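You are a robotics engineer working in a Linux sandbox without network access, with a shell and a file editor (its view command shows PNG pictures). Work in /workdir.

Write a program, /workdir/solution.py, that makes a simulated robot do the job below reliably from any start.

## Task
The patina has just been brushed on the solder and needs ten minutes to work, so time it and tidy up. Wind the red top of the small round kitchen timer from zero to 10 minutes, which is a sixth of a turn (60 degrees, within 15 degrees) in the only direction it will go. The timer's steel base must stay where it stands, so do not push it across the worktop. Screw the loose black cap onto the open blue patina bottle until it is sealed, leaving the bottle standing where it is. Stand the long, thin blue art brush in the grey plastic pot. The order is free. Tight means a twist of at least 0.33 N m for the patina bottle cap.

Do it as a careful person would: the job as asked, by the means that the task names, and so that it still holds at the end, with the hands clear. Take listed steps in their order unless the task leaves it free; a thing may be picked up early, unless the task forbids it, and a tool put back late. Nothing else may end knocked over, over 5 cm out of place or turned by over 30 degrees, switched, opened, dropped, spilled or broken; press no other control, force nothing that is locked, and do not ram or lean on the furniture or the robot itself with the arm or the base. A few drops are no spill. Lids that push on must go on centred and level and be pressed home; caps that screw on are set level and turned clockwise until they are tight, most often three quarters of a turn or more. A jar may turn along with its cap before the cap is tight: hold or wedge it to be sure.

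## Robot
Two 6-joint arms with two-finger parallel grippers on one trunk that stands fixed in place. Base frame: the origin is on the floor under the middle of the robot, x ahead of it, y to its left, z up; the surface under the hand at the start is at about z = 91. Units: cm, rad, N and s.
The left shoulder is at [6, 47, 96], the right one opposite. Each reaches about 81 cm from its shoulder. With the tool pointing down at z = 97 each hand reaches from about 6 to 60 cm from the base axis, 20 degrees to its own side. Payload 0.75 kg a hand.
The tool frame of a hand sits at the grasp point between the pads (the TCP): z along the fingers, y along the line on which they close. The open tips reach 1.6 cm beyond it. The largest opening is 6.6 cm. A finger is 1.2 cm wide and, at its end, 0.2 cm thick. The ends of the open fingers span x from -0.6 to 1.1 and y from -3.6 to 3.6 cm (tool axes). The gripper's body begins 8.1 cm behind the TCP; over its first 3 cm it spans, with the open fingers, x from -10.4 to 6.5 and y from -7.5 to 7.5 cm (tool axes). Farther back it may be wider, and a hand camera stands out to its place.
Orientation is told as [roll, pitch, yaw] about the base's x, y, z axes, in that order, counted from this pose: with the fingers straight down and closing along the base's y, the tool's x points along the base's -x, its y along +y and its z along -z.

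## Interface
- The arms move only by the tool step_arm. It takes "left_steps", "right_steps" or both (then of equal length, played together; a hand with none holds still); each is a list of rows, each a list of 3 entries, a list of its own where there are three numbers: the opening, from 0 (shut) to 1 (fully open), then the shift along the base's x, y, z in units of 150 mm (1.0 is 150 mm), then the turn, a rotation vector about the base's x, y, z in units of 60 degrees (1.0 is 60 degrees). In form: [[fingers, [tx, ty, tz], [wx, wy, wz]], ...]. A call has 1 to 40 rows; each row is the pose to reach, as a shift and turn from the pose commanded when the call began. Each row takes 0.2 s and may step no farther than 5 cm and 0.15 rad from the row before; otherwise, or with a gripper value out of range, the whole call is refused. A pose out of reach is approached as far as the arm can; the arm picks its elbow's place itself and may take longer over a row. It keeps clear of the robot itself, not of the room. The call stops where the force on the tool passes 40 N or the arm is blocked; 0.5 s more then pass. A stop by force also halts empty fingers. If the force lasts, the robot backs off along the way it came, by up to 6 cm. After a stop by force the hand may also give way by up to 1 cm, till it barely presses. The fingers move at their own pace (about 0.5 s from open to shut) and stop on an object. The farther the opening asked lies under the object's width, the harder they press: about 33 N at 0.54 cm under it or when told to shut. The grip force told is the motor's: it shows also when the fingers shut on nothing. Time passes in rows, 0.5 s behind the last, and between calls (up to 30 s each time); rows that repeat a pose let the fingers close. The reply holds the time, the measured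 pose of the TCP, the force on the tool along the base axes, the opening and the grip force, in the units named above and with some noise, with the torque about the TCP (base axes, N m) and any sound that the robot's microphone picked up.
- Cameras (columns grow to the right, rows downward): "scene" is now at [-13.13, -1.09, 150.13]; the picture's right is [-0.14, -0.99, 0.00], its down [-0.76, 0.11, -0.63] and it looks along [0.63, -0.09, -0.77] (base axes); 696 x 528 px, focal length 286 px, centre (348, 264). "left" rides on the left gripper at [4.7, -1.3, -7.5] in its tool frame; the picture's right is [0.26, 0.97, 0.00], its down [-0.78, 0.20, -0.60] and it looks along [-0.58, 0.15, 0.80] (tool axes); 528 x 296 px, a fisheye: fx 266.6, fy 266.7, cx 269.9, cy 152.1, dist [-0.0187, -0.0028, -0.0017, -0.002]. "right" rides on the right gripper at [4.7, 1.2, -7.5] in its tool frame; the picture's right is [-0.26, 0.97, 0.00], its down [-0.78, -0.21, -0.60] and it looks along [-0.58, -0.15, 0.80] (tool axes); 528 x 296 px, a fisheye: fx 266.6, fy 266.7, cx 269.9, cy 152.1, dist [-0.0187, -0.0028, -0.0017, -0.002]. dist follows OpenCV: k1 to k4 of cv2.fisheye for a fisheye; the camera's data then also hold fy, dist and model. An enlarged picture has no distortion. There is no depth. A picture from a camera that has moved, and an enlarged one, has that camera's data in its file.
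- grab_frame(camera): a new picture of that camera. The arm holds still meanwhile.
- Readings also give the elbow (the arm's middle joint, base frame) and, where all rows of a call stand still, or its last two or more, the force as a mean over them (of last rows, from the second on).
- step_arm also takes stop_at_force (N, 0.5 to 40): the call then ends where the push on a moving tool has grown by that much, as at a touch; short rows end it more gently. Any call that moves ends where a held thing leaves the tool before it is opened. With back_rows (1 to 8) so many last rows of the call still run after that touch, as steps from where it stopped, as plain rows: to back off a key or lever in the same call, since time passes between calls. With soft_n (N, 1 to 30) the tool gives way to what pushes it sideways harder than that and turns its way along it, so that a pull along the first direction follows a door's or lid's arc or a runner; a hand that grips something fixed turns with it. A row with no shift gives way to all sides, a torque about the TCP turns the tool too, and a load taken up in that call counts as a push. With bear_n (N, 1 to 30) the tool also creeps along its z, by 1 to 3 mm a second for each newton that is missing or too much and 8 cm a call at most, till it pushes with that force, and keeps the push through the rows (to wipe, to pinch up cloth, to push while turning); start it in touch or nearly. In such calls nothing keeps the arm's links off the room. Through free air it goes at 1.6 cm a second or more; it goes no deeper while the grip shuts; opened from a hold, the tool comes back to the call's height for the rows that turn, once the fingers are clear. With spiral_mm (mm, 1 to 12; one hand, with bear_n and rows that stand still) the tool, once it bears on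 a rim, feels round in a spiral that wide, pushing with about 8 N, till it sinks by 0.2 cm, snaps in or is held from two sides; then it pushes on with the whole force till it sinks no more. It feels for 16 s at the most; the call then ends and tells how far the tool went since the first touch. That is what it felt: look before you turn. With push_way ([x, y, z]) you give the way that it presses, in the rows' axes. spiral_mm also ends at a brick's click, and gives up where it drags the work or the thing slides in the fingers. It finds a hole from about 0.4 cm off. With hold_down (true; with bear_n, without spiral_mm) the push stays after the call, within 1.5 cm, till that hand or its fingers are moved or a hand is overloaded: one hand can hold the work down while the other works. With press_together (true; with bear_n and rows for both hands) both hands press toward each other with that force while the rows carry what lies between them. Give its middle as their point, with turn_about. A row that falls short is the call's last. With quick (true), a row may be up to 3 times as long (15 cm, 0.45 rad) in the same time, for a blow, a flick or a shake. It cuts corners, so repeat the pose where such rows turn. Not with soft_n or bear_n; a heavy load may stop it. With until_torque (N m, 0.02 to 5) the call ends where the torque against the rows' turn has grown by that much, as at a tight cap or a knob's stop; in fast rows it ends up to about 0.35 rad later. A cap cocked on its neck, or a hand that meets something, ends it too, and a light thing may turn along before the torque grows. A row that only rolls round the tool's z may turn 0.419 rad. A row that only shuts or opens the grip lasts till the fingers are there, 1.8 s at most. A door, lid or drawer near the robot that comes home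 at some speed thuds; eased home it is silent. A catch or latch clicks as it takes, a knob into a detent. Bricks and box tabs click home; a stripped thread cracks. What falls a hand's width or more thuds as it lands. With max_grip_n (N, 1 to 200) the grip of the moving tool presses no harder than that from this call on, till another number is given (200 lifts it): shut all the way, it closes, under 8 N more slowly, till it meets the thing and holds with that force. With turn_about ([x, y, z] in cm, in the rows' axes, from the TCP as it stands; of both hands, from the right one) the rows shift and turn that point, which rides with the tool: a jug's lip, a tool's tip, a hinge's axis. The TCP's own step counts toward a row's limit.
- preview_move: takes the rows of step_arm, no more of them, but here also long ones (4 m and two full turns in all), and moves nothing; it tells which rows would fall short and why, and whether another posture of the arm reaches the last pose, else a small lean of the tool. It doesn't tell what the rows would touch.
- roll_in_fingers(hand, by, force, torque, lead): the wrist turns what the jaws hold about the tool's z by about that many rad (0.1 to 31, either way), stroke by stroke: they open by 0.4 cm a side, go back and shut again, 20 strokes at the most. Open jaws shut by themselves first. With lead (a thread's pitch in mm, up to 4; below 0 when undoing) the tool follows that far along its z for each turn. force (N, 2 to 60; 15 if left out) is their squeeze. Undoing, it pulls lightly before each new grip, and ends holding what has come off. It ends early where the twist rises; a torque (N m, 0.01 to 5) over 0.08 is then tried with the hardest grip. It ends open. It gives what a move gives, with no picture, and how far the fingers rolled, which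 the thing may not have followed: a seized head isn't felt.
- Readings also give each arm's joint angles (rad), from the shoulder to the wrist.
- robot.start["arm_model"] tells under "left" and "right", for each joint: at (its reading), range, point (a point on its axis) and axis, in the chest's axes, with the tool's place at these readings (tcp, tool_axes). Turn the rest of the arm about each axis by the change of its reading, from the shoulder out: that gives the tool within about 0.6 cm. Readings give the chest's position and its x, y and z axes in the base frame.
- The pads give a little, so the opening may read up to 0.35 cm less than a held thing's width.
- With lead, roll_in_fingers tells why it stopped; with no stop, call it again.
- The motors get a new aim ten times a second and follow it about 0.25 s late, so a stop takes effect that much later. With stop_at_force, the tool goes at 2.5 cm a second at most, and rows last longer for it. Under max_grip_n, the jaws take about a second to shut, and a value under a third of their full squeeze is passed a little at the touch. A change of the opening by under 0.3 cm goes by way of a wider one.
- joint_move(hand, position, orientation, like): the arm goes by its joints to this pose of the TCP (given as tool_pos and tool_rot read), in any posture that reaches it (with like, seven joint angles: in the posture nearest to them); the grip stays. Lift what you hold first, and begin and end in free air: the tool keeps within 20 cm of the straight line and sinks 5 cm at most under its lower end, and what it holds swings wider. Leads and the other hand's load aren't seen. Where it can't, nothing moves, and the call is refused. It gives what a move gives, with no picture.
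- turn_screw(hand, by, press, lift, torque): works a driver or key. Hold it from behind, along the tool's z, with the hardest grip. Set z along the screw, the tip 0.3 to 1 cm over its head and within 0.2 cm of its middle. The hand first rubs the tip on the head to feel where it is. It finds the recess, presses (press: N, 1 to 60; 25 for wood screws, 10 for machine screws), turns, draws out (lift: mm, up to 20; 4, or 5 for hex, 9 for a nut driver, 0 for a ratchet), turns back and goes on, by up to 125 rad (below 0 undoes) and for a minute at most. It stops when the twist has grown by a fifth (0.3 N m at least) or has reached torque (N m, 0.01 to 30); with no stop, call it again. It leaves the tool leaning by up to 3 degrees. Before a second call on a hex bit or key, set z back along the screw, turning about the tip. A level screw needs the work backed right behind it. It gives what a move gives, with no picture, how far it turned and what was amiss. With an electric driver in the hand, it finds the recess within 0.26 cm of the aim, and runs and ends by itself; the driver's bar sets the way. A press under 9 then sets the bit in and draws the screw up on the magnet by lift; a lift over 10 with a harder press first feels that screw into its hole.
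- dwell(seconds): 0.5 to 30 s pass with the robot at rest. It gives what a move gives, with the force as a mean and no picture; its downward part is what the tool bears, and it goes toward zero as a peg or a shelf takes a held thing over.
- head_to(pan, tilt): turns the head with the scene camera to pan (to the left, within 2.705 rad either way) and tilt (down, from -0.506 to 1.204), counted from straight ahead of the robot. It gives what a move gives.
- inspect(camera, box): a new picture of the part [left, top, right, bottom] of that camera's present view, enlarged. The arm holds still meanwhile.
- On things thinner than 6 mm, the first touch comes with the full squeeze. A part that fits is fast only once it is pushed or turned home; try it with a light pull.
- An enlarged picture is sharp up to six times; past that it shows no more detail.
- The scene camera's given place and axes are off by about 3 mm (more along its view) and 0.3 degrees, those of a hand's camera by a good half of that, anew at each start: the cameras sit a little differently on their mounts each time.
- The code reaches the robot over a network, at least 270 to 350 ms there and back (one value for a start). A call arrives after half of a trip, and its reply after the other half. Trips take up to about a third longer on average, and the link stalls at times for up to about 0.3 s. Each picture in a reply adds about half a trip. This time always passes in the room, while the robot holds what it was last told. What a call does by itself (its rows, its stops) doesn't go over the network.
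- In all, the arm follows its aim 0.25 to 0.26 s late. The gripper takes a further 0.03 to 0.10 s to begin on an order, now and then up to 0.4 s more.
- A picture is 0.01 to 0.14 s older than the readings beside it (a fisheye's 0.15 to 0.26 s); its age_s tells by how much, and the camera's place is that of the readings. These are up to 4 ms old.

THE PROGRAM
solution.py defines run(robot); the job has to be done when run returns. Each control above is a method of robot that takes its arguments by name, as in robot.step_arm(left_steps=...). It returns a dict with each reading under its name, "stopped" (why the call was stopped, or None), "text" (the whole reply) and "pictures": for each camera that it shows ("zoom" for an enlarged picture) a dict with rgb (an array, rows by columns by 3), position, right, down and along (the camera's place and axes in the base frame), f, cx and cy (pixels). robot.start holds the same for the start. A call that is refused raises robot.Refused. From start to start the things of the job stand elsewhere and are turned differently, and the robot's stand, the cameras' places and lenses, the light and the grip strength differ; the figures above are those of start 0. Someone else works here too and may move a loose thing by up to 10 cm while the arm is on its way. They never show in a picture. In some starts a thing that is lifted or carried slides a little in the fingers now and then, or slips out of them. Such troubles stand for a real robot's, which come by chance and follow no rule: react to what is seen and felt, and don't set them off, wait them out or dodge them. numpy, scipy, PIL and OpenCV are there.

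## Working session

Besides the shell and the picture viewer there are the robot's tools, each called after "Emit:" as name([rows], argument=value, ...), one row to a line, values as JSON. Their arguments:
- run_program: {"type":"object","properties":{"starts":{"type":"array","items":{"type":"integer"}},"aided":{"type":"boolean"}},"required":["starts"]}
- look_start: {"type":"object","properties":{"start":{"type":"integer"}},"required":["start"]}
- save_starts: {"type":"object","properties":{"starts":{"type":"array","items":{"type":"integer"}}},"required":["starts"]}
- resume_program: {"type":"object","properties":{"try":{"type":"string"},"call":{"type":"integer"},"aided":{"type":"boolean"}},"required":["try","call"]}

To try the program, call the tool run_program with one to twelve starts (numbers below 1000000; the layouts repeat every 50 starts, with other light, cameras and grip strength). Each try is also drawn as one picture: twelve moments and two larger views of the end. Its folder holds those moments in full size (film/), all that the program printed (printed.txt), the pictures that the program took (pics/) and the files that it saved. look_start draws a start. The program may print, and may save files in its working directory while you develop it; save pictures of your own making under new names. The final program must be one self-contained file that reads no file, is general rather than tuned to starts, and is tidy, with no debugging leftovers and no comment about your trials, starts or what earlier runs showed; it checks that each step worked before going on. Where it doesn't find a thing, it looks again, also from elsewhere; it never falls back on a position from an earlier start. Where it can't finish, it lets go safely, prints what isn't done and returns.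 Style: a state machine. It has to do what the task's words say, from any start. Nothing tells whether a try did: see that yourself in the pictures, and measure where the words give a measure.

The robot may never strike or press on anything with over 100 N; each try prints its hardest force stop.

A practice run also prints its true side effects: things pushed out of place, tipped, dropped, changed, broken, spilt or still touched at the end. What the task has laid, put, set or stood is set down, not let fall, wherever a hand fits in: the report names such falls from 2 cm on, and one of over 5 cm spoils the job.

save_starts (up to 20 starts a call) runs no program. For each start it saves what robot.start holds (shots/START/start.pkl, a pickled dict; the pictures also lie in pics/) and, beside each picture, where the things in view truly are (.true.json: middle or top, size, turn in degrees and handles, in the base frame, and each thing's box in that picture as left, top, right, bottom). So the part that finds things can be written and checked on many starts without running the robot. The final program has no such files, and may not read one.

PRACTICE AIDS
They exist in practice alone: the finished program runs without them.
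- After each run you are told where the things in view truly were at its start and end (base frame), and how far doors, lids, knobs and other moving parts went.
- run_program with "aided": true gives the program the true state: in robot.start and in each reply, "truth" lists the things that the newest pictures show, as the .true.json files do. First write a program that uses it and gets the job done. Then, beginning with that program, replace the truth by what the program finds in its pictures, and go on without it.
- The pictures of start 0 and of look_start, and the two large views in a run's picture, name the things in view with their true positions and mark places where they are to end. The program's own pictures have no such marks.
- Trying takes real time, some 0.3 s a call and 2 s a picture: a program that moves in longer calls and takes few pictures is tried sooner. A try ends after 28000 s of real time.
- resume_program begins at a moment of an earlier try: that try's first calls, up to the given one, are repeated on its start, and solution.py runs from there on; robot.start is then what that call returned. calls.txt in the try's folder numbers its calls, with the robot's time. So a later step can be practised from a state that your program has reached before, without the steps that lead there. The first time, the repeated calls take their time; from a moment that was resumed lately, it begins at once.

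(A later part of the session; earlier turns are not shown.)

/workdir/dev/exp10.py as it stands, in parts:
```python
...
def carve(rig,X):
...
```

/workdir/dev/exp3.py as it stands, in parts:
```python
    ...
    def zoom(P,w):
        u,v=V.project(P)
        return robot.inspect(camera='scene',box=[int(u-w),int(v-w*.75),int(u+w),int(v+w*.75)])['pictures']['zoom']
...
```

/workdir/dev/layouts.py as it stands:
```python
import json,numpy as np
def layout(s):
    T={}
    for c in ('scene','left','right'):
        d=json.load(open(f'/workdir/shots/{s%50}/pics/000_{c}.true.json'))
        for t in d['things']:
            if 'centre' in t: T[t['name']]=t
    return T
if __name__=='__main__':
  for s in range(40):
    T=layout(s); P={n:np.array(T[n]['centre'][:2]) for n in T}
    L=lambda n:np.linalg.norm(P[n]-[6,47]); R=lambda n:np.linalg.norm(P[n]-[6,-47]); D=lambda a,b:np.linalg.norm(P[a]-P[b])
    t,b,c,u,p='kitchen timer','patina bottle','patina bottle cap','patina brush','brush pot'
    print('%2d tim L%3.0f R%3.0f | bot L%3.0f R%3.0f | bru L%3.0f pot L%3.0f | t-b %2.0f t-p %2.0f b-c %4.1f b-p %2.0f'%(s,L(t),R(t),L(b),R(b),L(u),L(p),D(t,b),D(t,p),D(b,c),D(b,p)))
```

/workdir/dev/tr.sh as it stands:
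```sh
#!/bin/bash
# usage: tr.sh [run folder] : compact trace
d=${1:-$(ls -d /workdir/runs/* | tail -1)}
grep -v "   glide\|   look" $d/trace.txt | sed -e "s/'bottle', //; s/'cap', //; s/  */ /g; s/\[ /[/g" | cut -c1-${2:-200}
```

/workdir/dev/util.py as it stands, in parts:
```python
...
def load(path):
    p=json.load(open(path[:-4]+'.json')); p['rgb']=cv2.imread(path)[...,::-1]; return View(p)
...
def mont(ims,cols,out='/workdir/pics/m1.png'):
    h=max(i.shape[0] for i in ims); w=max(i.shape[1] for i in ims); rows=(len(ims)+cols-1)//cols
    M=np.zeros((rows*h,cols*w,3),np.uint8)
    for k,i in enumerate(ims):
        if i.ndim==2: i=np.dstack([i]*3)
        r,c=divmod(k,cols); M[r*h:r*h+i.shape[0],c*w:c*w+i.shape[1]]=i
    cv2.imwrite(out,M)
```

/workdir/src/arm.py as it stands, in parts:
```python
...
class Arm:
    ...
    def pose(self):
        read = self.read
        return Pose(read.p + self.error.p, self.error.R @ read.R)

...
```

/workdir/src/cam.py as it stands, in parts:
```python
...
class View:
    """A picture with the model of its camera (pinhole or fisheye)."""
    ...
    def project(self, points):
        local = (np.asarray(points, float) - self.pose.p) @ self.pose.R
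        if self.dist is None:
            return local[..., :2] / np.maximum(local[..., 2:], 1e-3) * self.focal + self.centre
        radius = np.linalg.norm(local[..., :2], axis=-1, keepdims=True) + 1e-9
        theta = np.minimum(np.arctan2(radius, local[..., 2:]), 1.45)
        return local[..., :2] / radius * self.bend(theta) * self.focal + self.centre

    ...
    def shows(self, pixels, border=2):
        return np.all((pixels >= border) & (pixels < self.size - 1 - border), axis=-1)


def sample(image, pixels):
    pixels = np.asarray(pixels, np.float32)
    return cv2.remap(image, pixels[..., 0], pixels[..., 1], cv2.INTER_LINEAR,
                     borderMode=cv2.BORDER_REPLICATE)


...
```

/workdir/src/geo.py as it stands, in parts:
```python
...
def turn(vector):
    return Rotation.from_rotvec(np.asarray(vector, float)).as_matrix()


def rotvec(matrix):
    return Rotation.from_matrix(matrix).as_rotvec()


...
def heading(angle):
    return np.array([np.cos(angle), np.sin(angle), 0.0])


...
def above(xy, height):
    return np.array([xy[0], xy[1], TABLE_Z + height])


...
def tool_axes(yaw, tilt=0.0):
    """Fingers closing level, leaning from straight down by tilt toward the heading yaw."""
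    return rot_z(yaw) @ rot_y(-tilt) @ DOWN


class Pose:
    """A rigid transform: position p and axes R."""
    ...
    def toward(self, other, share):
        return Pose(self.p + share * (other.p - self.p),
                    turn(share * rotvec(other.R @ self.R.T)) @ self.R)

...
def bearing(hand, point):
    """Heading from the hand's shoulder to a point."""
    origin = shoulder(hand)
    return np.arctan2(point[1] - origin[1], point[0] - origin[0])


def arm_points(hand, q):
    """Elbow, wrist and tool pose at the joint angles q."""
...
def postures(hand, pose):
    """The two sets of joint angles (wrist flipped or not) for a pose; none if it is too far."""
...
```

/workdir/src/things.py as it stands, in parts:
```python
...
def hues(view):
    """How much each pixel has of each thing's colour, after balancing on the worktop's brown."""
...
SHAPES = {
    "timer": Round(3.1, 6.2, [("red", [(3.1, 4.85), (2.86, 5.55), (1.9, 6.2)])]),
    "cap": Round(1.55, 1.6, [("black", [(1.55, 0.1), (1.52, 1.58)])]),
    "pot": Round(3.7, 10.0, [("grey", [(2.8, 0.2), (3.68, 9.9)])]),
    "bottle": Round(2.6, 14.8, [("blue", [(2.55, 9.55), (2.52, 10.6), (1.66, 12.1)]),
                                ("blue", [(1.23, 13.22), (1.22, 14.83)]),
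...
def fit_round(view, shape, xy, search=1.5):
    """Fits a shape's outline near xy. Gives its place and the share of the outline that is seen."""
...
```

```bash
cd /workdir && dev/tr.sh runs/016_start1; dev/tr.sh runs/016_start4; dev/tr.sh runs/016_start3;  grep look runs/016_start1/trace.txt | head -5
```

```text
 15 19.7 ! step_arm None ["left hand out of reach, approached as far as the arm can: row 7 (row 7: the arm can't take that pose from this posture; short by 1.6 cm and 0.087 rad)"]
 20 23.9 b [29.45 -15.16] (array([29.63, -15.5 ]), 0.3385416666666667)
 21 26.2 ! step_arm None ["left hand out of reach, approached as far as the arm can: row 1 (row 1: the arm can't take that pose from this posture; short by 0.9 cm and 0.087 rad)"]
 23 26.2 [([30.4, -15.2, 98.4], 90.0, 0)]
 27 33.6 0.12 [([30.4, -15.2, 98.4], 90.0, 0)]
 32 43.0 cap [35.93 -24.84] (array([35.97, -24.84]), 0.8333333333333334)
 41 57.5 held [0.12 0.06 2.05] [-0.2 -0.15 -0.45] 0.914
 47 69.8 held [0.13 0.07 1.98] [0. -1.43 0. ] 0.882
 47 69.8 bottle [29.45 -15.16] (array([29.61, -15.18]), 0.3125)
 50 76.7 over [29.44 -15.16 108.19] [-0.19 0.01 -157.3 ] w 2.9 [1.2 1.9 -0.2] [-0.14 0.13 -0.05] -2.621 [([30.4, -15.2, 98.4], 90.0, 0), ([30.4, -15.1, 107.2], 80.0, 1)]
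 52 79.1 down 14.5 [29.49 -15.15 107.58] [-0.02 0.07 -157.36] w 2.9 [1. 0.7 -1.4] [0.16 0.01 0.01] -2.618 [([30.4, -15.2, 98.4], 90.0, 0), ([30.5, -15.1, 106.6], 79.0, 1)]
 54 82.3 down 13.7 [29.43 -15.16 107.59] [-0.64 1.09 -157.68] w 2.9 [4.6 5. 10.7] [-0.28 0.44 -0.02] -2.613 [([30.4, -15.2, 98.4], 90.0, 0), ([30.5, -15.1, 106.6], 79.0, 1)]
 58 94.0 run [29.73 -15.34 106.73] [-0.86 0.09 -26.61] w 2.9 [0.8 0.4 -1. ] [-0.12 0.02 -0.01] 1.377 [([30.5, -15.3, 98.4], 90.0, 1), ([30.6, -15.3, 105.8], -150.0, 1)]
 61 96.4 t 1 [29.75 -15.25 106.89] [-0.3 -0.02 -31.24] w 2.9 [6.7 8.6 5.7] [-0.34 0.15 0. ] 1.456 [([30.5, -15.2, 98.4], 90.0, 0), ([30.7, -15.2, 105.9], -154.0, 0)]
 63 98.3 t 2 [29.67 -15.26 107. ] [-0.13 -0.04 -35.82] w 2.9 [8.4 11.1 7.3] [-0.07 0.13 0.03] 1.538 [([30.5, -15.2, 98.4], 90.0, 0), ([30.6, -15.2, 106.0], -159.0, 1)]
 65 100.2 t 3 [29.66 -15.26 107. ] [-0.08 -0.14 -40.51] w 2.9 [5.3 5. 2.7] [0. 0.09 0.02] 1.62 [([30.5, -15.2, 98.4], 90.0, 0), ([30.6, -15.2, 106.0], -164.0, 1)]
 67 102.1 t 4 [29.57 -15.29 106.99] [-0.29 -0.01 -44.92] w 2.9 [-3.1 -5.8 -6.1] [0.22 -0.25 0.02] 1.698 [([30.5, -15.2, 98.4], 90.0, 0), ([30.5, -15.3, 106.0], -168.0, 1)]
 69 104.0 t 5 [29.57 -15.27 107.02] [-0.22 -0.09 -49.79] w 2.9 [4.5 4.8 3.7] [-0.24 0.3 0.04] 1.784 [([30.5, -15.2, 98.4], 90.0, 0), ([30.5, -15.2, 106.1], -173.0, 1)]
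 71 105.9 t 6 [29.6 -15.24 107.02] [-0.01 -0.11 -54.08] w 2.9 [7.8 10.7 8.8] [-0.29 0.21 0.01] 1.859 [([30.5, -15.2, 98.4], 90.0, 0), ([30.5, -15.2, 106.1], -177.0, 1)]
 73 107.9 t 7 [29.61 -15.25 107. ] [0.04 0.01 -58.67] w 2.9 [-1.2 1.1 -1.6] [0.19 -0.24 -0.05] 1.939 [([30.5, -15.2, 98.4], 90.0, 0), ([30.5, -15.2, 106.1], 178.0, 1)]
 75 109.8 t 8 [29.65 -15.3 107.01] [-0.07 0.08 -63.08] w 2.92 [1.8 4.9 2. ] [0.03 -0.15 -0.01] 2.014 [([30.5, -15.2, 98.4], 90.0, 0), ([30.6, -15.2, 106.1], 170.0, 0)]
 77 111.8 t 9 [29.67 -15.3 107.02] [-0.01 -0.12 -67.89] w 2.92 [7.1 9.1 6.7] [-0.25 0.36 0.01] 2.098 [([30.5, -15.2, 98.4], 90.0, 0), ([30.6, -15.2, 106.1], 165.0, 1)]
 79 113.7 t 10 [29.65 -15.28 107.01] [0.02 -0.03 -72.42] w 2.92 [1.3 2.1 1. ] [0.15 -0.19 0. ] 2.178 [([30.5, -15.2, 98.4], 90.0, 0), ([30.6, -15.2, 106.0], 160.0, 1)]
 81 115.7 t 11 [29.62 -15.3 107.02] [-0.1 -0.01 -76.89] w 2.92 [-1. 0.2 -2.6] [0.22 -0.27 -0.02] 2.255 [([30.5, -15.2, 98.4], 90.0, 0), ([30.5, -15.2, 106.1], 156.0, 1)]
 83 117.6 t 12 [29.57 -15.28 107.03] [-0.1 -0.12 -81.59] w 2.92 [-1.5 -0.8 -2.7] [0.26 -0.29 0. ] 2.339 [([30.5, -15.2, 98.4], 90.0, 0), ([30.5, -15.2, 106.1], 151.0, 1)]
 85 119.7 t 13 [29.59 -15.27 107.05] [0.03 -0.06 -86.3 ] w 2.92 [5.6 8. 5.1] [-0.17 0.04 0. ] 2.421 [([30.5, -15.2, 98.4], 90.0, 0), ([30.5, -15.2, 106.1], 146.0, 1)]
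 87 121.7 t 14 [29.54 -15.31 107.06] [-0.03 -0.22 -90.59] w 2.92 [-0.5 -1.9 -4.1] [0.23 -0.27 0.03] 2.498 [([30.5, -15.2, 98.4], 90.0, 0), ([30.5, -15.2, 106.1], 142.0, 1)]
 89 123.6 t 15 [29.56 -15.28 107.06] [0.08 -0.12 -95.18] w 2.92 [5.8 7.2 5.3] [-0.22 0.2 0.05] 2.578 [([30.5, -15.2, 98.4], 90.0, 0), ([30.5, -15.2, 106.1], 138.0, 1)]
 16 20.1 [29.24 13.11] (array([29.16, 13.05]), 1.0)
 21 28.8 over [29.58 12.88 99.22] w 6.59 [3.5 -4.5 1.7] [-0.1 -0.14 -0.03] 0.51 [('dial', [28.9, 12.6, 95.8], 0.0, None), ('timer', [28.9, 12.6, 92.7], 158.0, 0)]
 24 31.8 down [29.47 13.06 96.64] w 6.59 [-3.1 3.9 -3.9] [-0.24 -0.24 0.03] 0.51 [('dial', [28.9, 12.6, 95.8], 0.0, None), ('timer', [28.9, 12.6, 92.7], 158.0, 0)]
 26 34.5 grip [29.48 13.05 96.67] w 6.07 [6.9 -10.4 7.7] [0.39 0.34 0.01] 0.51 [('dial', [29.0, 12.8, 95.8], -0.0, None), ('timer', [29.0, 12.8, 92.7], 158.0, 0)]
 29 37.2 press [29.47 13.05 96.68] w 6.07 [3.9 -6.3 14. ] [0.37 0.3 0.02] 0.503 [('dial', [29.0, 12.8, 95.8], 0.4, None), ('timer', [29.0, 12.8, 92.7], 158.0, 0)]
 31 39.5 turn [29.44 13. 96.67] w 6.07 [5.1 -9.7 15.6] [0.36 0.28 0.02] 0.335 [('dial', [29.0, 12.8, 95.8], 10.0, None), ('timer', [29.0, 12.8, 92.7], 158.0, 0)]
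 33 41.7 turn [29.39 12.94 96.68] w 6.07 [6.5 -11.7 16.3] [0.41 0.29 0.02] 0.162 [('dial', [29.0, 12.8, 95.8], 20.0, None), ('timer', [29.0, 12.8, 92.7], 158.0, 0)]
 35 43.9 turn [29.32 12.89 96.66] w 6.07 [0.5 -3.3 9.1] [-0.08 0.01 0.06] -0.009 [('dial', [29.0, 12.8, 95.8], 29.7, None), ('timer', [29.0, 12.8, 92.7], 158.0, 0)]
 37 46.1 turn [29.26 12.87 96.68] w 6.07 [1.3 -2.9 8.8] [-0.13 -0.02 0.05] -0.185 [('dial', [29.0, 12.8, 95.8], 39.7, None), ('timer', [29.0, 12.8, 92.7], 157.0, 0)]
 39 48.4 turn [29.17 12.85 96.65] w 6.07 [-1.6 0.2 7.1] [-0.29 -0.16 0.03] -0.354 [('dial', [29.0, 12.8, 95.8], 49.4, None), ('timer', [29.0, 12.8, 92.7], 157.0, 0)]
 41 50.6 turn [29.1 12.83 96.66] w 6.07 [5.1 -10.8 13. ] [0.18 -0.07 0.04] -0.529 [('dial', [29.0, 12.8, 95.8], 59.4, None), ('timer', [29.0, 12.8, 92.7], 157.0, 0)]
 44 53.9 open [29.19 12.82 96.69] w 6.61 [-4.7 4. -3.2] [-0.25 -0.29 -0.01] -0.532 [('dial', [29.1, 12.8, 95.8], 59.2, None), ('timer', [29.1, 12.8, 92.7], 157.0, 0)]
 46 56.7 up [29.34 13.05 111.07] w 6.61 [-6.5 10. -9.5] [-0.24 -0.23 0.02] -0.534 [('dial', [29.1, 12.8, 95.8], 58.9, None), ('timer', [29.1, 12.8, 92.7], 157.0, 0)]
 48 88.1 wait [29.35 13. 111.2 ] w 6.61 [-0.7 0.9 -0.6] [-0.03 -0.06 0.01] -0.534 [('dial', [29.1, 12.8, 95.8], 55.7, None), ('timer', [29.1, 12.8, 92.7], 157.0, 0)]
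 14  16.5    look left True [-0.7   0.21 -0.08] [-0.83  1.75  0.47] (265, 238, 0.0007)
 16  19.7    look left True [-0.18  0.59 -0.25] [-0.41  1.63  1.2 ] (301, 296, 0.0005)
 19  23.9    look left True [-0.13  0.66 -0.24] [-0.23  1.63  1.35] (255, 250, 0.0005)
 22  26.2    look left True [-0.15  0.65 -0.22] [-0.34  1.76  1.39] (263, 257, 0.0005)
 26  33.6    look left True [-0.16  0.67 -0.23] [-0.28  1.66  1.35] (260, 256, 0.0005)
```

```bash
cd /workdir && grep "glide left" runs/016_start1/trace.txt | head -5; python3 - <<'EOF'
import sys; sys.path[:0]=['dev','src']
from util import *
b=np.array([29.45,-15.16]); yaw=bearing('left',b); u=heading(yaw)
A=Pose(above(b,18)-u*22+EX*12,tool_axes(yaw,.5)); R=tool_axes(yaw,np.radians(75)); B=Pose(above(b,12)-u*12,R); C=Pose(above(b,8),R)
for s in np.linspace(0,1,9): print(*postures('left',A.toward(B,s)))
for s in np.linspace(0,1,5): print(*postures('left',B.toward(C,s)))
EOF
```

```text
 13  16.5    glide left [ 0 -4 -1 -2  5  1] [ 1  1 -1  1 -1 -1] [-0.01  0.13  0.23]
 15  19.7    glide left [  -65   -81   -83  1030   401 -1054] [ 1  1  1  1 -1 -1] [1.66 2.27 1.43]
 18  23.9    glide left [  -55   -67   -62 -1727  -267  1706] [ 1  1 -1  1  1 -1] [1.74 2.17 0.39]
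 21  26.2    glide left [  -59  -248   230 -1751  -155  1733] [ 1  1 -1  1  1 -1] [-0.21  7.96  0.83]
 93 131.4    glide left [  -85  -254   133 -1649  -226  1619] [ 1 -1  1  1  1 -1] [-0.22  7.78  0.99]
[ 0.93  0.16  1.35  0.15  1.15 -0.31] [ 0.93  0.16  1.35 -3.00 -1.15  2.84]
[ 0.96  0.11  1.47  0.17  0.98 -0.31] [ 0.96  0.11  1.47 -2.97 -0.98  2.84]
[ 0.99  0.08  1.58  0.20  0.80 -0.31] [ 0.99  0.08  1.58 -2.94 -0.80  2.83]
[ 1.02  0.05  1.69  0.24  0.62 -0.33] [ 1.02  0.05  1.69 -2.91 -0.62  2.82]
[ 1.05  0.04  1.78  0.29  0.44 -0.36] [ 1.05  0.04  1.78 -2.85 -0.44  2.78]
[ 1.09  0.04  1.86  0.40  0.26 -0.45] [ 1.09  0.04  1.86 -2.74 -0.26  2.69]
[ 1.13  0.06  1.92  0.97  0.09 -1.00] [ 1.13  0.06  1.92 -2.17 -0.09  2.14]
[ 1.17  0.10  1.98  2.88  0.14 -2.90] [ 1.17  0.10  1.98 -0.26 -0.14  0.25]
[ 1.21  0.14  2.02  3.14  0.33  3.14] [ 1.21  0.14  2.02 -0.00 -0.33 -0.00]
[ 1.21  0.14  2.02  3.14  0.33 -3.14] [ 1.21  0.14  2.02 -0.00 -0.33 -0.00]
[ 1.21  0.25  1.91  3.14  0.32  3.14] [ 1.21  0.25  1.91 -0.00 -0.32 -0.00]
[ 1.21  0.35  1.79  3.14  0.30 -3.14] [ 1.21  0.35  1.79 -0.00 -0.30 -0.00]
[ 1.21  0.45  1.66  3.14  0.27  3.14] [ 1.21  0.45  1.66 -0.00 -0.27 -0.00]
[ 1.21  0.55  1.52  3.14  0.23 -3.14] [ 1.21  0.55  1.52 -0.00 -0.23 -0.00]
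```

View /workdir/runs/016_start1/film.png

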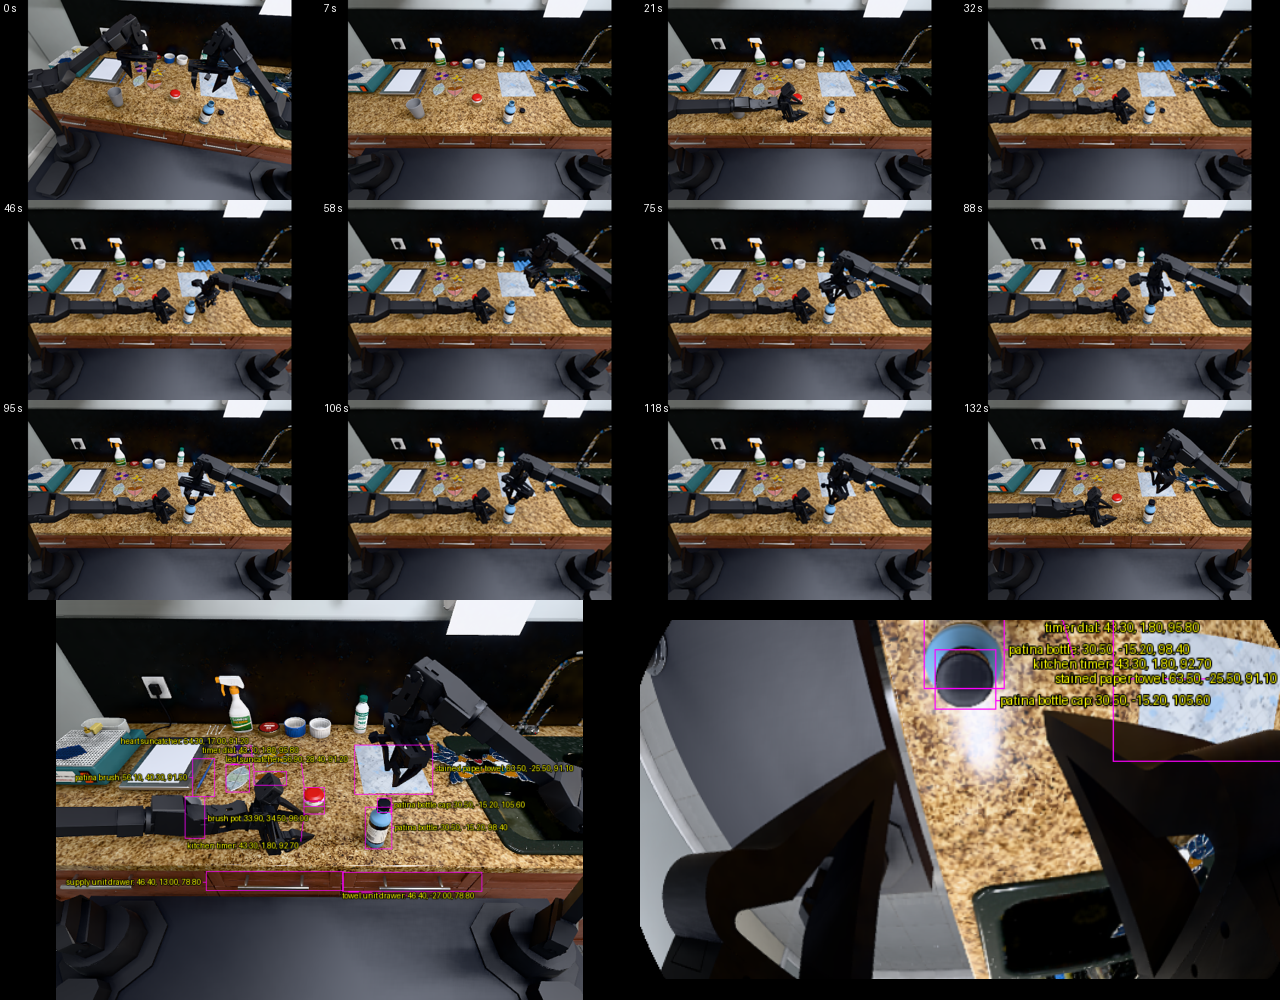

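```bash
cd /workdir && ls runs/016_start1/pics | head -40 | tr '\n' ' '; cat > dev/t.py <<'EOF'
from util import *
bg,D=pickle.load(open('/workdir/runs/016_start3/carve.pkl','rb'))
print(len(D),sum(d['ok'] for d in D))
for d in D:
    if d['ok']:
        r=Pose(*d['read']);t=Pose(*d['pose']); print(d['q'],t.p-r.p,np.degrees(rotvec(t.R@r.R.T)))
L=sorted(glob.glob('/workdir/runs/016_start1/pics/*left.png'))
mont([cv2.resize(d['pic']['rgb'][...,::-1],(464,352)) for d in D[::5]]+[cv2.resize(cv2.imread(f),(464,260)) for f in L[1:3]],3)
EOF
python3 dev/t.py
```

```text
000_left.json 000_left.png 000_right.json 000_right.png 000_scene.json 000_scene.png 005_scene.json 005_scene.png 006_zoom.json 006_zoom.png 007_zoom.json 007_zoom.png 008_zoom.json 008_zoom.png 009_zoom.json 009_zoom.png 010_zoom.json 010_zoom.png 011_zoom.json 011_zoom.png 012_zoom.json 012_zoom.png 013_zoom.json 013_zoom.png 016_left.json 016_left.png 018_left.json 018_left.png 019_scene.json 019_scene.png 021_left.json 021_left.png 022_zoom.json 022_zoom.png 025_left.json 025_left.png 026_zoom.json 026_zoom.png 030_left.json 030_left.png 34 32
[ 0.99  0.32  1.08 -0.04  1.78 -2.33] [-0.85 -0.66 -0.26] [-2.18  1.16  2.16]
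[ 0.99  0.32  1.08 -0.04  1.77  2.44] [-0.79 -0.69 -0.03] [-2.49  1.49  2.07]
[ 0.99  0.32  1.09 -0.04  1.77  1.70] [-0.79 -0.71 -0.10] [-2.41  1.42  2.07]
[ 0.99  0.32  1.09 -0.04  1.77  0.95] [-0.83 -0.73 -0.22] [-2.38  1.31  2.07]
[ 0.99  0.32  1.09 -0.04  1.77  0.20] [-0.84 -0.69 -0.27] [-2.46  1.24  2.06]
[ 0.99  0.33  1.08 -0.04  1.78 -0.55] [-0.87 -0.72 -0.37] [-2.47  1.14  2.08]
[ 0.99  0.33  1.07 -0.04  1.78 -1.30] [-0.87 -0.68 -0.34] [-2.38  1.21  2.05]
[ 0.99  0.33  1.07 -0.04  1.78 -2.05] [-0.88 -0.68 -0.20] [-2.08  1.10  2.16]
[ 0.99  0.17  1.37 -0.07  1.06 -2.94] [-0.63 -0.59 -0.05] [-2.63  2.12  2.15]
[ 1.00  0.17  1.38 -0.09  1.06 -2.19] [-0.76 -0.54 -0.07] [-2.72  1.76  2.19]
[ 1.00  0.16  1.38 -0.09  1.05 -1.44] [-0.75 -0.51 -0.09] [-2.83  1.88  2.16]
[ 1.00  0.16  1.38 -0.09  1.06 -0.69] [-0.75 -0.60 -0.26] [-3.05  1.79  2.08]
[ 1.00  0.16  1.37 -0.09  1.07  0.06] [-0.73 -0.60 -0.18] [-2.97  1.80  2.02]
[ 1.00  0.16  1.37 -0.09  1.07  0.81] [-0.73 -0.60 -0.07] [-2.90  1.91  2.03]
[ 1.00  0.16  1.38 -0.09  1.06  1.56] [-0.65 -0.54  0.02] [-2.99  2.09  2.01]
[ 1.00  0.16  1.38 -0.10  1.06  2.31] [-0.69 -0.49  0.02] [-3.03  2.01  2.01]
[ 1.13  0.23  1.35 -0.94  1.46 -1.85] [-0.72 -0.33 -0.81] [-2.96  1.43  1.02]
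[ 1.13  0.25  1.29 -0.93  1.50 -2.63] [-0.56 -0.35 -0.72] [-2.96  1.64  1.03]
[ 1.13  0.25  1.30 -0.93  1.49  2.91] [-0.56 -0.34 -0.68] [-2.99  1.64  1.01]
[ 1.13  0.25  1.30 -0.93  1.49  2.16] [-0.58 -0.38 -0.69] [-2.94  1.57  0.96]
[ 1.13  0.25  1.29 -0.93  1.49  1.42] [-0.67 -0.48 -0.75] [-2.91  1.45  0.88]
[ 1.13  0.25  1.29 -0.93  1.50  0.66] [-0.72 -0.42 -0.93] [-3.02  1.16  0.83]
[ 1.13  0.25  1.28 -0.92  1.50 -0.10] [-0.74 -0.35 -0.92] [-3.07  1.15  0.78]
[ 1.13  0.26  1.28 -0.92  1.51 -0.85] [-0.70 -0.32 -0.87] [-3.07  1.28  0.85]
[ 1.13  0.26  1.27 -0.92  1.51 -1.60] [-0.73 -0.40 -0.79] [-2.85  1.31  0.93]
[ 0.88  0.20  1.35 -2.42 -1.15 -0.94] [-1.08 -0.15  0.18] [-0.70  3.09  1.18]
[ 0.87  0.19  1.40 -2.39 -1.09 -0.28] [-0.94 -0.23  0.19] [-0.45  3.37  1.17]
[ 0.87  0.18  1.42 -2.39 -1.08  1.97] [-1.02 -0.26  0.04] [-0.89  3.36  1.22]
[ 0.87  0.18  1.41 -2.40 -1.09  2.73] [-1.06 -0.20 -0.00] [-0.95  3.17  1.22]
[ 0.87  0.18  1.40 -2.40 -1.10 -2.79] [-1.00 -0.21  0.12] [-0.80  3.30  1.18]
[ 0.87  0.18  1.41 -2.39 -1.09 -2.06] [-0.96 -0.14  0.07] [-1.02  3.30  1.09]
[ 0.87  0.17  1.41 -2.40 -1.09 -1.30] [-1.01 -0.11  0.14] [-0.92  3.26  1.21]
```

View /workdir/pics/m1.png

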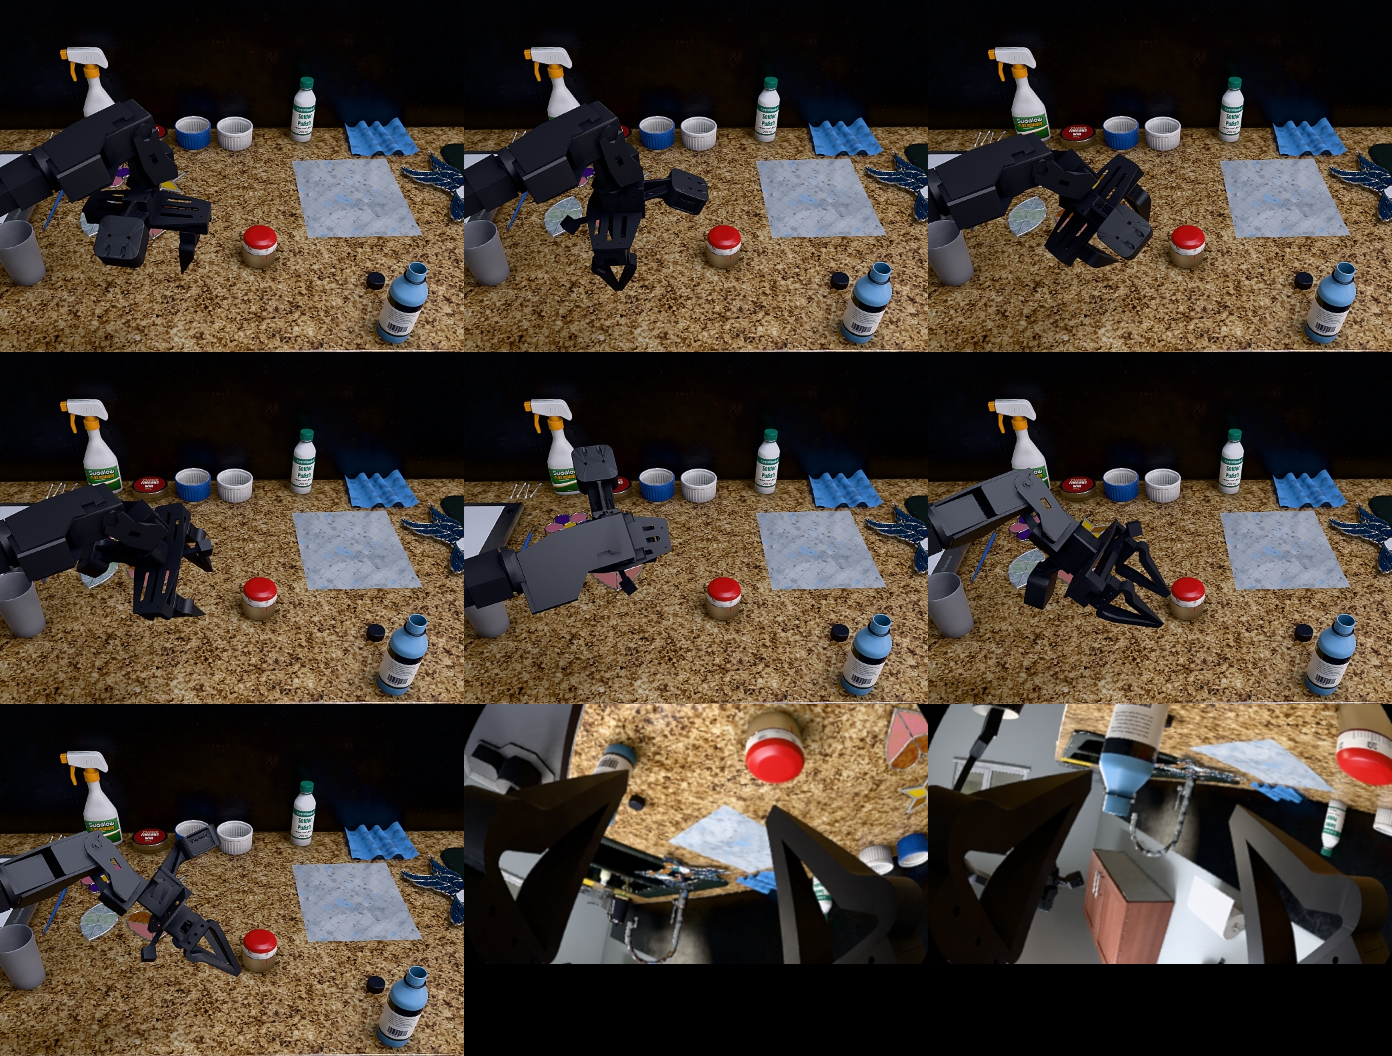

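```bash
cd /workdir && cat > dev/t.py <<'EOF'
from util import *
bg,D=pickle.load(open('/workdir/runs/016_start3/carve.pkl','rb'))
D=[d for d in D if d['ok']]
for d in D:
    d['r']=Pose(*d['read']); d['t']=Pose(*d['pose']); d['q']=min(postures('left',d['r']),key=lambda q:np.abs(q-d['q']).sum())
def res(x,n):
    x=np.r_[x,np.zeros(20-len(x))]; o=[]
    for d in D:
        P=arm_points('left',d['q']+x[:6])[2]; W=turn(x[9:12]); P=Pose(W@(P.p-[40,10,91])+[40,10,91]+x[6:9],W@P.R)@Pose(x[12:15],turn(x[15:18]))
        o.append(np.r_[P.p-d['t'].p,np.degrees(rotvec(P.R@d['t'].R.T))*.3])
    return np.r_[np.ravel(o),x*.02]
for n in (6,9,12,18):
    f=least_squares(res,np.zeros(n),args=(n,)); r=f.fun[:-20].reshape(-1,6)/[1,1,1,.3,.3,.3]; print(n,np.degrees(f.x[:6]),f.x[6:9],np.degrees(f.x[9:12]),f.x[12:15],np.degrees(f.x[15:]),'\n   rms',r.std(0))
B=View(bg).rgb.astype(float)
g=np.stack(np.mgrid[-14:10:.25,-11:11:.25,-22:3:.25],-1); P=g.reshape(-1,3); votes=np.zeros(len(P))
for d in D:
    v=View(d['pic']); I=cv2.GaussianBlur(v.rgb.astype(float),(0,0),1); Bb=cv2.GaussianBlur(B,(0,0),1)
    free=((I[...,0]>1.3*I[...,2]+8)|((np.abs(I-Bb).max(2)<25)&(Bb.max(2)>150))).astype(np.float32)
    px=v.project(d['t'](P)); ok=v.shows(px); p=np.round(px[ok]).astype(int); votes[ok]+=free[p[:,1],p[:,0]]
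occ=(votes<2).reshape(g.shape[:3]); np.save('/workdir/dev/occ.npy',g[occ])
for k in range(0,100,4):
    Q=g[:,:,k][occ[:,:,k]]
    if len(Q):
        s='z %5.1f '%g[0,0,k,2]
        for lo,hi in ((-14,-6),(-6,-3.2),(-3.2,3.2),(3.2,10)):
            W=Q[(Q[:,0]>=lo)&(Q[:,0]<hi)]
            s+=' | x %5.1f %5.1f y %5.1f %5.1f'%(W[:,0].min(),W[:,0].max(),W[:,1].min(),W[:,1].max()) if len(W) else ' | '+' '*27
        print(s)
mont([cv2.resize((np.clip(occ.sum(a)*6+60*occ.any(a),0,255)).astype(np.uint8).T,None,fx=4,fy=4,interpolation=0) for a in range(3)],3)
EOF
python3 dev/t.py
```

```text
6 [ 0.26 -0.21  0.53  2.27 -0.81  2.53] [] [] [] [] 
   rms [ 0.08  0.08  0.10  0.32  0.41  0.07]
9 [-0.86 -1.15  0.97  2.33 -1.07  1.59] [-0.65 -0.76 -0.58] [] [] [] 
   rms [ 0.05  0.05  0.09  0.13  0.15  0.06]
12 [ 0.61 -1.33  0.71  1.82 -1.04  1.49] [-0.08  0.07 -0.99] [ 0.03  0.72  1.51] [] [] 
   rms [ 0.05  0.04  0.09  0.13  0.14  0.06]
18 [ 0.61 -1.16  0.66  1.80 -1.06  0.74] [-0.10  0.09 -0.87] [-0.07  0.68  1.54] [ 0.00 -0.04  0.02] [-0.00 -0.02 -0.74] 
   rms [ 0.04  0.04  0.08  0.13  0.14  0.06]
z -22.0  |                             |                             | x  -1.2   1.5 y  -2.2   1.2 |                            
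z -21.0  |                             |                             | x  -2.8   2.5 y  -2.5   2.8 |                            
z -20.0  |                             |                             | x  -2.8   2.2 y  -2.8   4.8 |                            
z -19.0  |                             |                             | x  -2.2   2.0 y  -5.2   2.2 |                            
z -18.0  |                             |                             | x  -2.2   2.2 y  -2.2   2.8 |                            
z -17.0  |                             |                             | x  -2.0   1.8 y  -1.8   3.0 |                            
z -16.0  |                             |                             | x  -1.8   1.5 y  -1.5   3.2 |                            
z -15.0  |                             |                             | x  -2.0   1.5 y  -1.5   3.2 |                            
z -14.0  |                             | x  -3.2  -3.2 y   1.0   1.2 | x  -3.0   2.5 y  -1.8   3.2 |                            
z -13.0  | x -10.0  -6.2 y  -2.2   2.0 | x  -6.0  -3.2 y  -1.5   1.5 | x  -3.0   1.2 y  -3.2   1.8 |                            
z -12.0  | x -11.0  -6.2 y  -2.2   2.0 | x  -6.0  -3.2 y  -1.5   1.5 | x  -3.0   1.5 y  -3.0   4.2 |                            
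z -11.0  | x -10.8  -7.8 y  -2.0   2.0 | x  -4.2  -3.2 y  -1.5   1.5 | x  -3.0   1.8 y  -3.0   3.0 |                            
z -10.0  |                             | x  -3.8  -3.2 y  -1.5   1.2 | x  -3.0   2.8 y  -7.0   7.2 |                            
z  -9.0  |                             | x  -3.8  -3.2 y  -1.0   1.2 | x  -3.0   3.0 y  -7.2   7.2 | x   3.2   5.8 y  -1.8  -0.5
z  -8.0  |                             |                             | x  -2.5   2.5 y  -7.2   7.2 | x   4.5   5.5 y  -1.8  -0.8
z  -7.0  |                             |                             | x  -2.2   2.0 y  -6.5   6.8 |                            
z  -6.0  |                             |                             | x  -2.5   2.5 y  -6.0   6.0 |                            
z  -5.0  |                             |                             | x  -2.5   2.5 y  -5.8   5.8 |                            
z  -4.0  |                             |                             | x  -2.5   2.0 y  -5.5   5.5 |                            
z  -3.0  |                             |                             | x  -2.0   1.8 y  -5.0   5.0 |                            
z  -2.0  |                             |                             | x  -1.2   1.5 y  -4.8   4.8 |                            
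z  -1.0  |                             |                             | x  -0.8   1.0 y  -4.2   4.2 |                            
z   0.0  |                             |                             | x  -0.2   0.8 y   3.5   3.8 |                            
```

View /workdir/pics/m1.png

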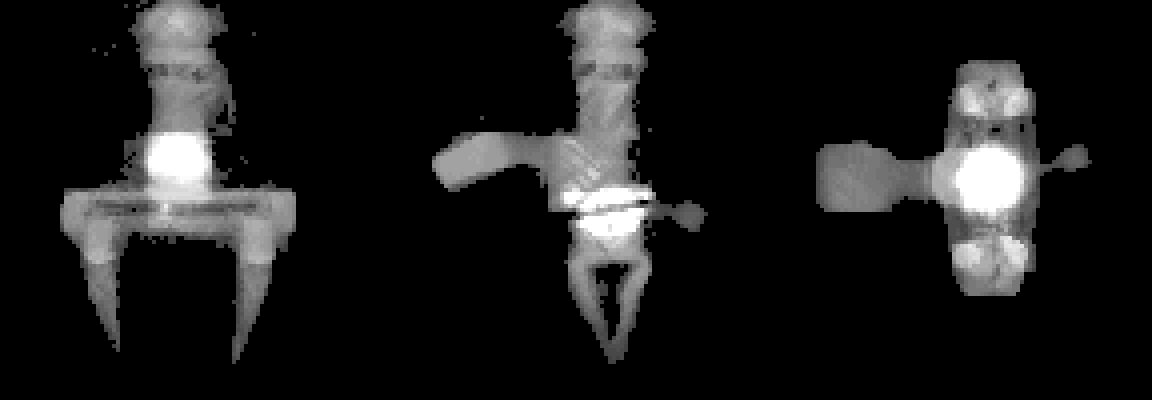

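```bash
cd /workdir && cat > dev/t.py <<'EOF'
from util import *
def strip(v,xy):
    a=np.radians(np.arange(-80,80,.25)); a0=np.arctan2(*(v.pose.p[:2]-xy)[::-1]); h=np.arange(5.2,0,-.0135)
    P=np.stack(np.broadcast_arrays(xy[0]+3.1*np.cos(a+a0)[None],xy[1]+3.1*np.sin(a+a0)[None],91+h[:,None]),-1)
    return cv2.resize(sample(v.rgb,v.project(P))[...,::-1],None,fx=.55,fy=.55,interpolation=cv2.INTER_AREA),np.degrees(a0)
ims=[]
for s in (101,105,107,112,117,122,126,134):
    d=pickle.load(open(f'/workdir/runs/007_start{s}/data3.pkl','rb')); v=View(d['zoom']['timer'] if 'timer' in d['zoom'] else d['zoom']['kitchen timer'])
    from layouts import layout
    t=layout(s)['kitchen timer']; xy,q=fit_round(v,SHAPES['timer'],t['centre']); im,a0=strip(v,xy); ims.append(im); print(s,round((t['yaw']-a0+180)%360-180))
F=sorted(glob.glob('/workdir/runs/016_start4/pics/*zoom.png'))
for f in (F[4],F[-1]):
    v=load(f); xy,q=fit_round(v,SHAPES['timer'],[29,13]); ims.append(strip(v,xy)[0])
ims.append(cv2.resize(cv2.imread(F[4]),None,fx=.4,fy=.4)); ims.append(cv2.resize(cv2.imread(F[-5]),None,fx=.4,fy=.4))
mont(ims,4)
EOF
python3 dev/t.py
```

```text
101 10
105 -163
107 -115
112 70
117 116
122 -1
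126 117
134 162
```

View /workdir/pics/m1.png

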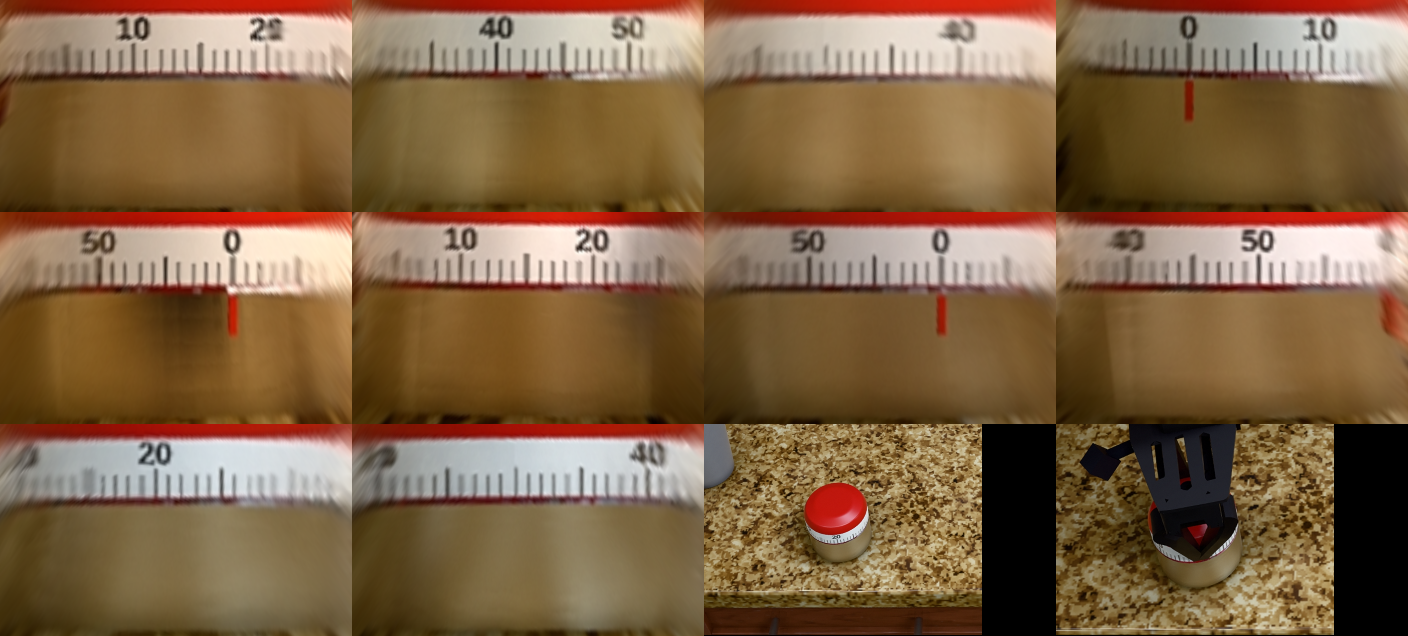

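```bash
cd /workdir && cat > dev/t.py <<'EOF'
from util import *
from layouts import layout
ims=[];W=[]
for s in (101,105,107,112,117,122,126,134):
    d=pickle.load(open(f'/workdir/runs/007_start{s}/data3.pkl','rb')); 
    if s==101: print(d['zoom'].keys(),[(h[0],h[1]) for h in d['hand']])
    v=View(d['map'][3]); t=layout(s)['patina brush']; u=heading(np.radians(t['yaw'])); n=np.cross(EZ,u)
    a,b=np.meshgrid(np.arange(-14,14,.04),np.arange(-2.2,2.2,.04)); P=above(t['centre'],.45)+a[...,None]*u+b[...,None]*n
    px=v.project(P); B=sample(hues(v)['blue'],px); ims+=[sample(v.rgb,px)[...,::-1],(B*255).astype(np.uint8)]; print(s,t['centre'],t['yaw'],(B[25:85].sum(0)*.04)[50:540:25])
mont(ims,2)
v=View(d['scene']); cv2.imwrite('/workdir/pics/m2.png',np.hstack([v.rgb,View(d['map'][3]).rgb])[...,::-1])
EOF
python3 dev/t.py
```

```text
dict_keys(['kitchen timer', 'patina bottle', 'patina bottle cap', 'patina brush', 'brush pot']) [('right', 'patina bottle'), ('left', 'patina brush'), ('left', 'brush pot'), ('left', 'kitchen timer')]
101 [56.1, 40.3, 91.5] 178.0 [ 0.00  0.00  0.26  0.37  0.45  0.52  0.60  0.66  0.67  0.72  0.79  0.81  0.89  0.89  0.96  0.99  0.94  0.85  0.00  0.00]
105 [63.0, 38.5, 91.5] -2.0 [ 0.00  0.33  0.38  0.47  0.55  0.61  0.66  0.70  0.74  0.76  0.83  0.84  0.88  0.91  0.96  0.92  0.79  0.61  0.00  0.00]
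107 [63.0, 43.5, 91.5] -2.0 [ 0.00  0.28  0.35  0.44  0.51  0.60  0.64  0.71  0.70  0.76  0.80  0.86  0.90  0.94  0.96  1.00  0.91  0.81  0.57  0.00]
112 [63.0, 28.5, 91.5] -2.0 [ 0.21  0.35  0.42  0.50  0.57  0.61  0.64  0.67  0.69  0.75  0.79  0.79  0.83  0.87  0.88  0.86  0.72  0.43  0.00  0.00]
117 [65.2, 40.5, 91.5] -180.0 [ 0.10  0.33  0.39  0.47  0.54  0.61  0.62  0.71  0.75  0.79  0.82  0.88  0.92  0.96  0.93  0.87  0.33  0.00  0.00  0.00]
122 [63.0, 38.5, 91.5] -2.0 [ 0.26  0.36  0.43  0.51  0.57  0.63  0.69  0.71  0.73  0.79  0.82  0.87  0.90  0.94  0.93  0.86  0.77  0.04  0.00  0.00]
126 [63.0, 28.5, 91.5] -2.0 [ 0.00  0.30  0.38  0.43  0.50  0.54  0.60  0.70  0.68  0.71  0.78  0.78  0.82  0.85  0.88  0.88  0.78  0.67  0.00  0.00]
134 [68.0, 23.5, 91.5] -2.0 [ 0.26  0.35  0.39  0.48  0.55  0.60  0.64  0.63  0.70  0.74  0.76  0.79  0.84  0.83  0.86  0.77  0.66  0.00  0.00  0.00]
```

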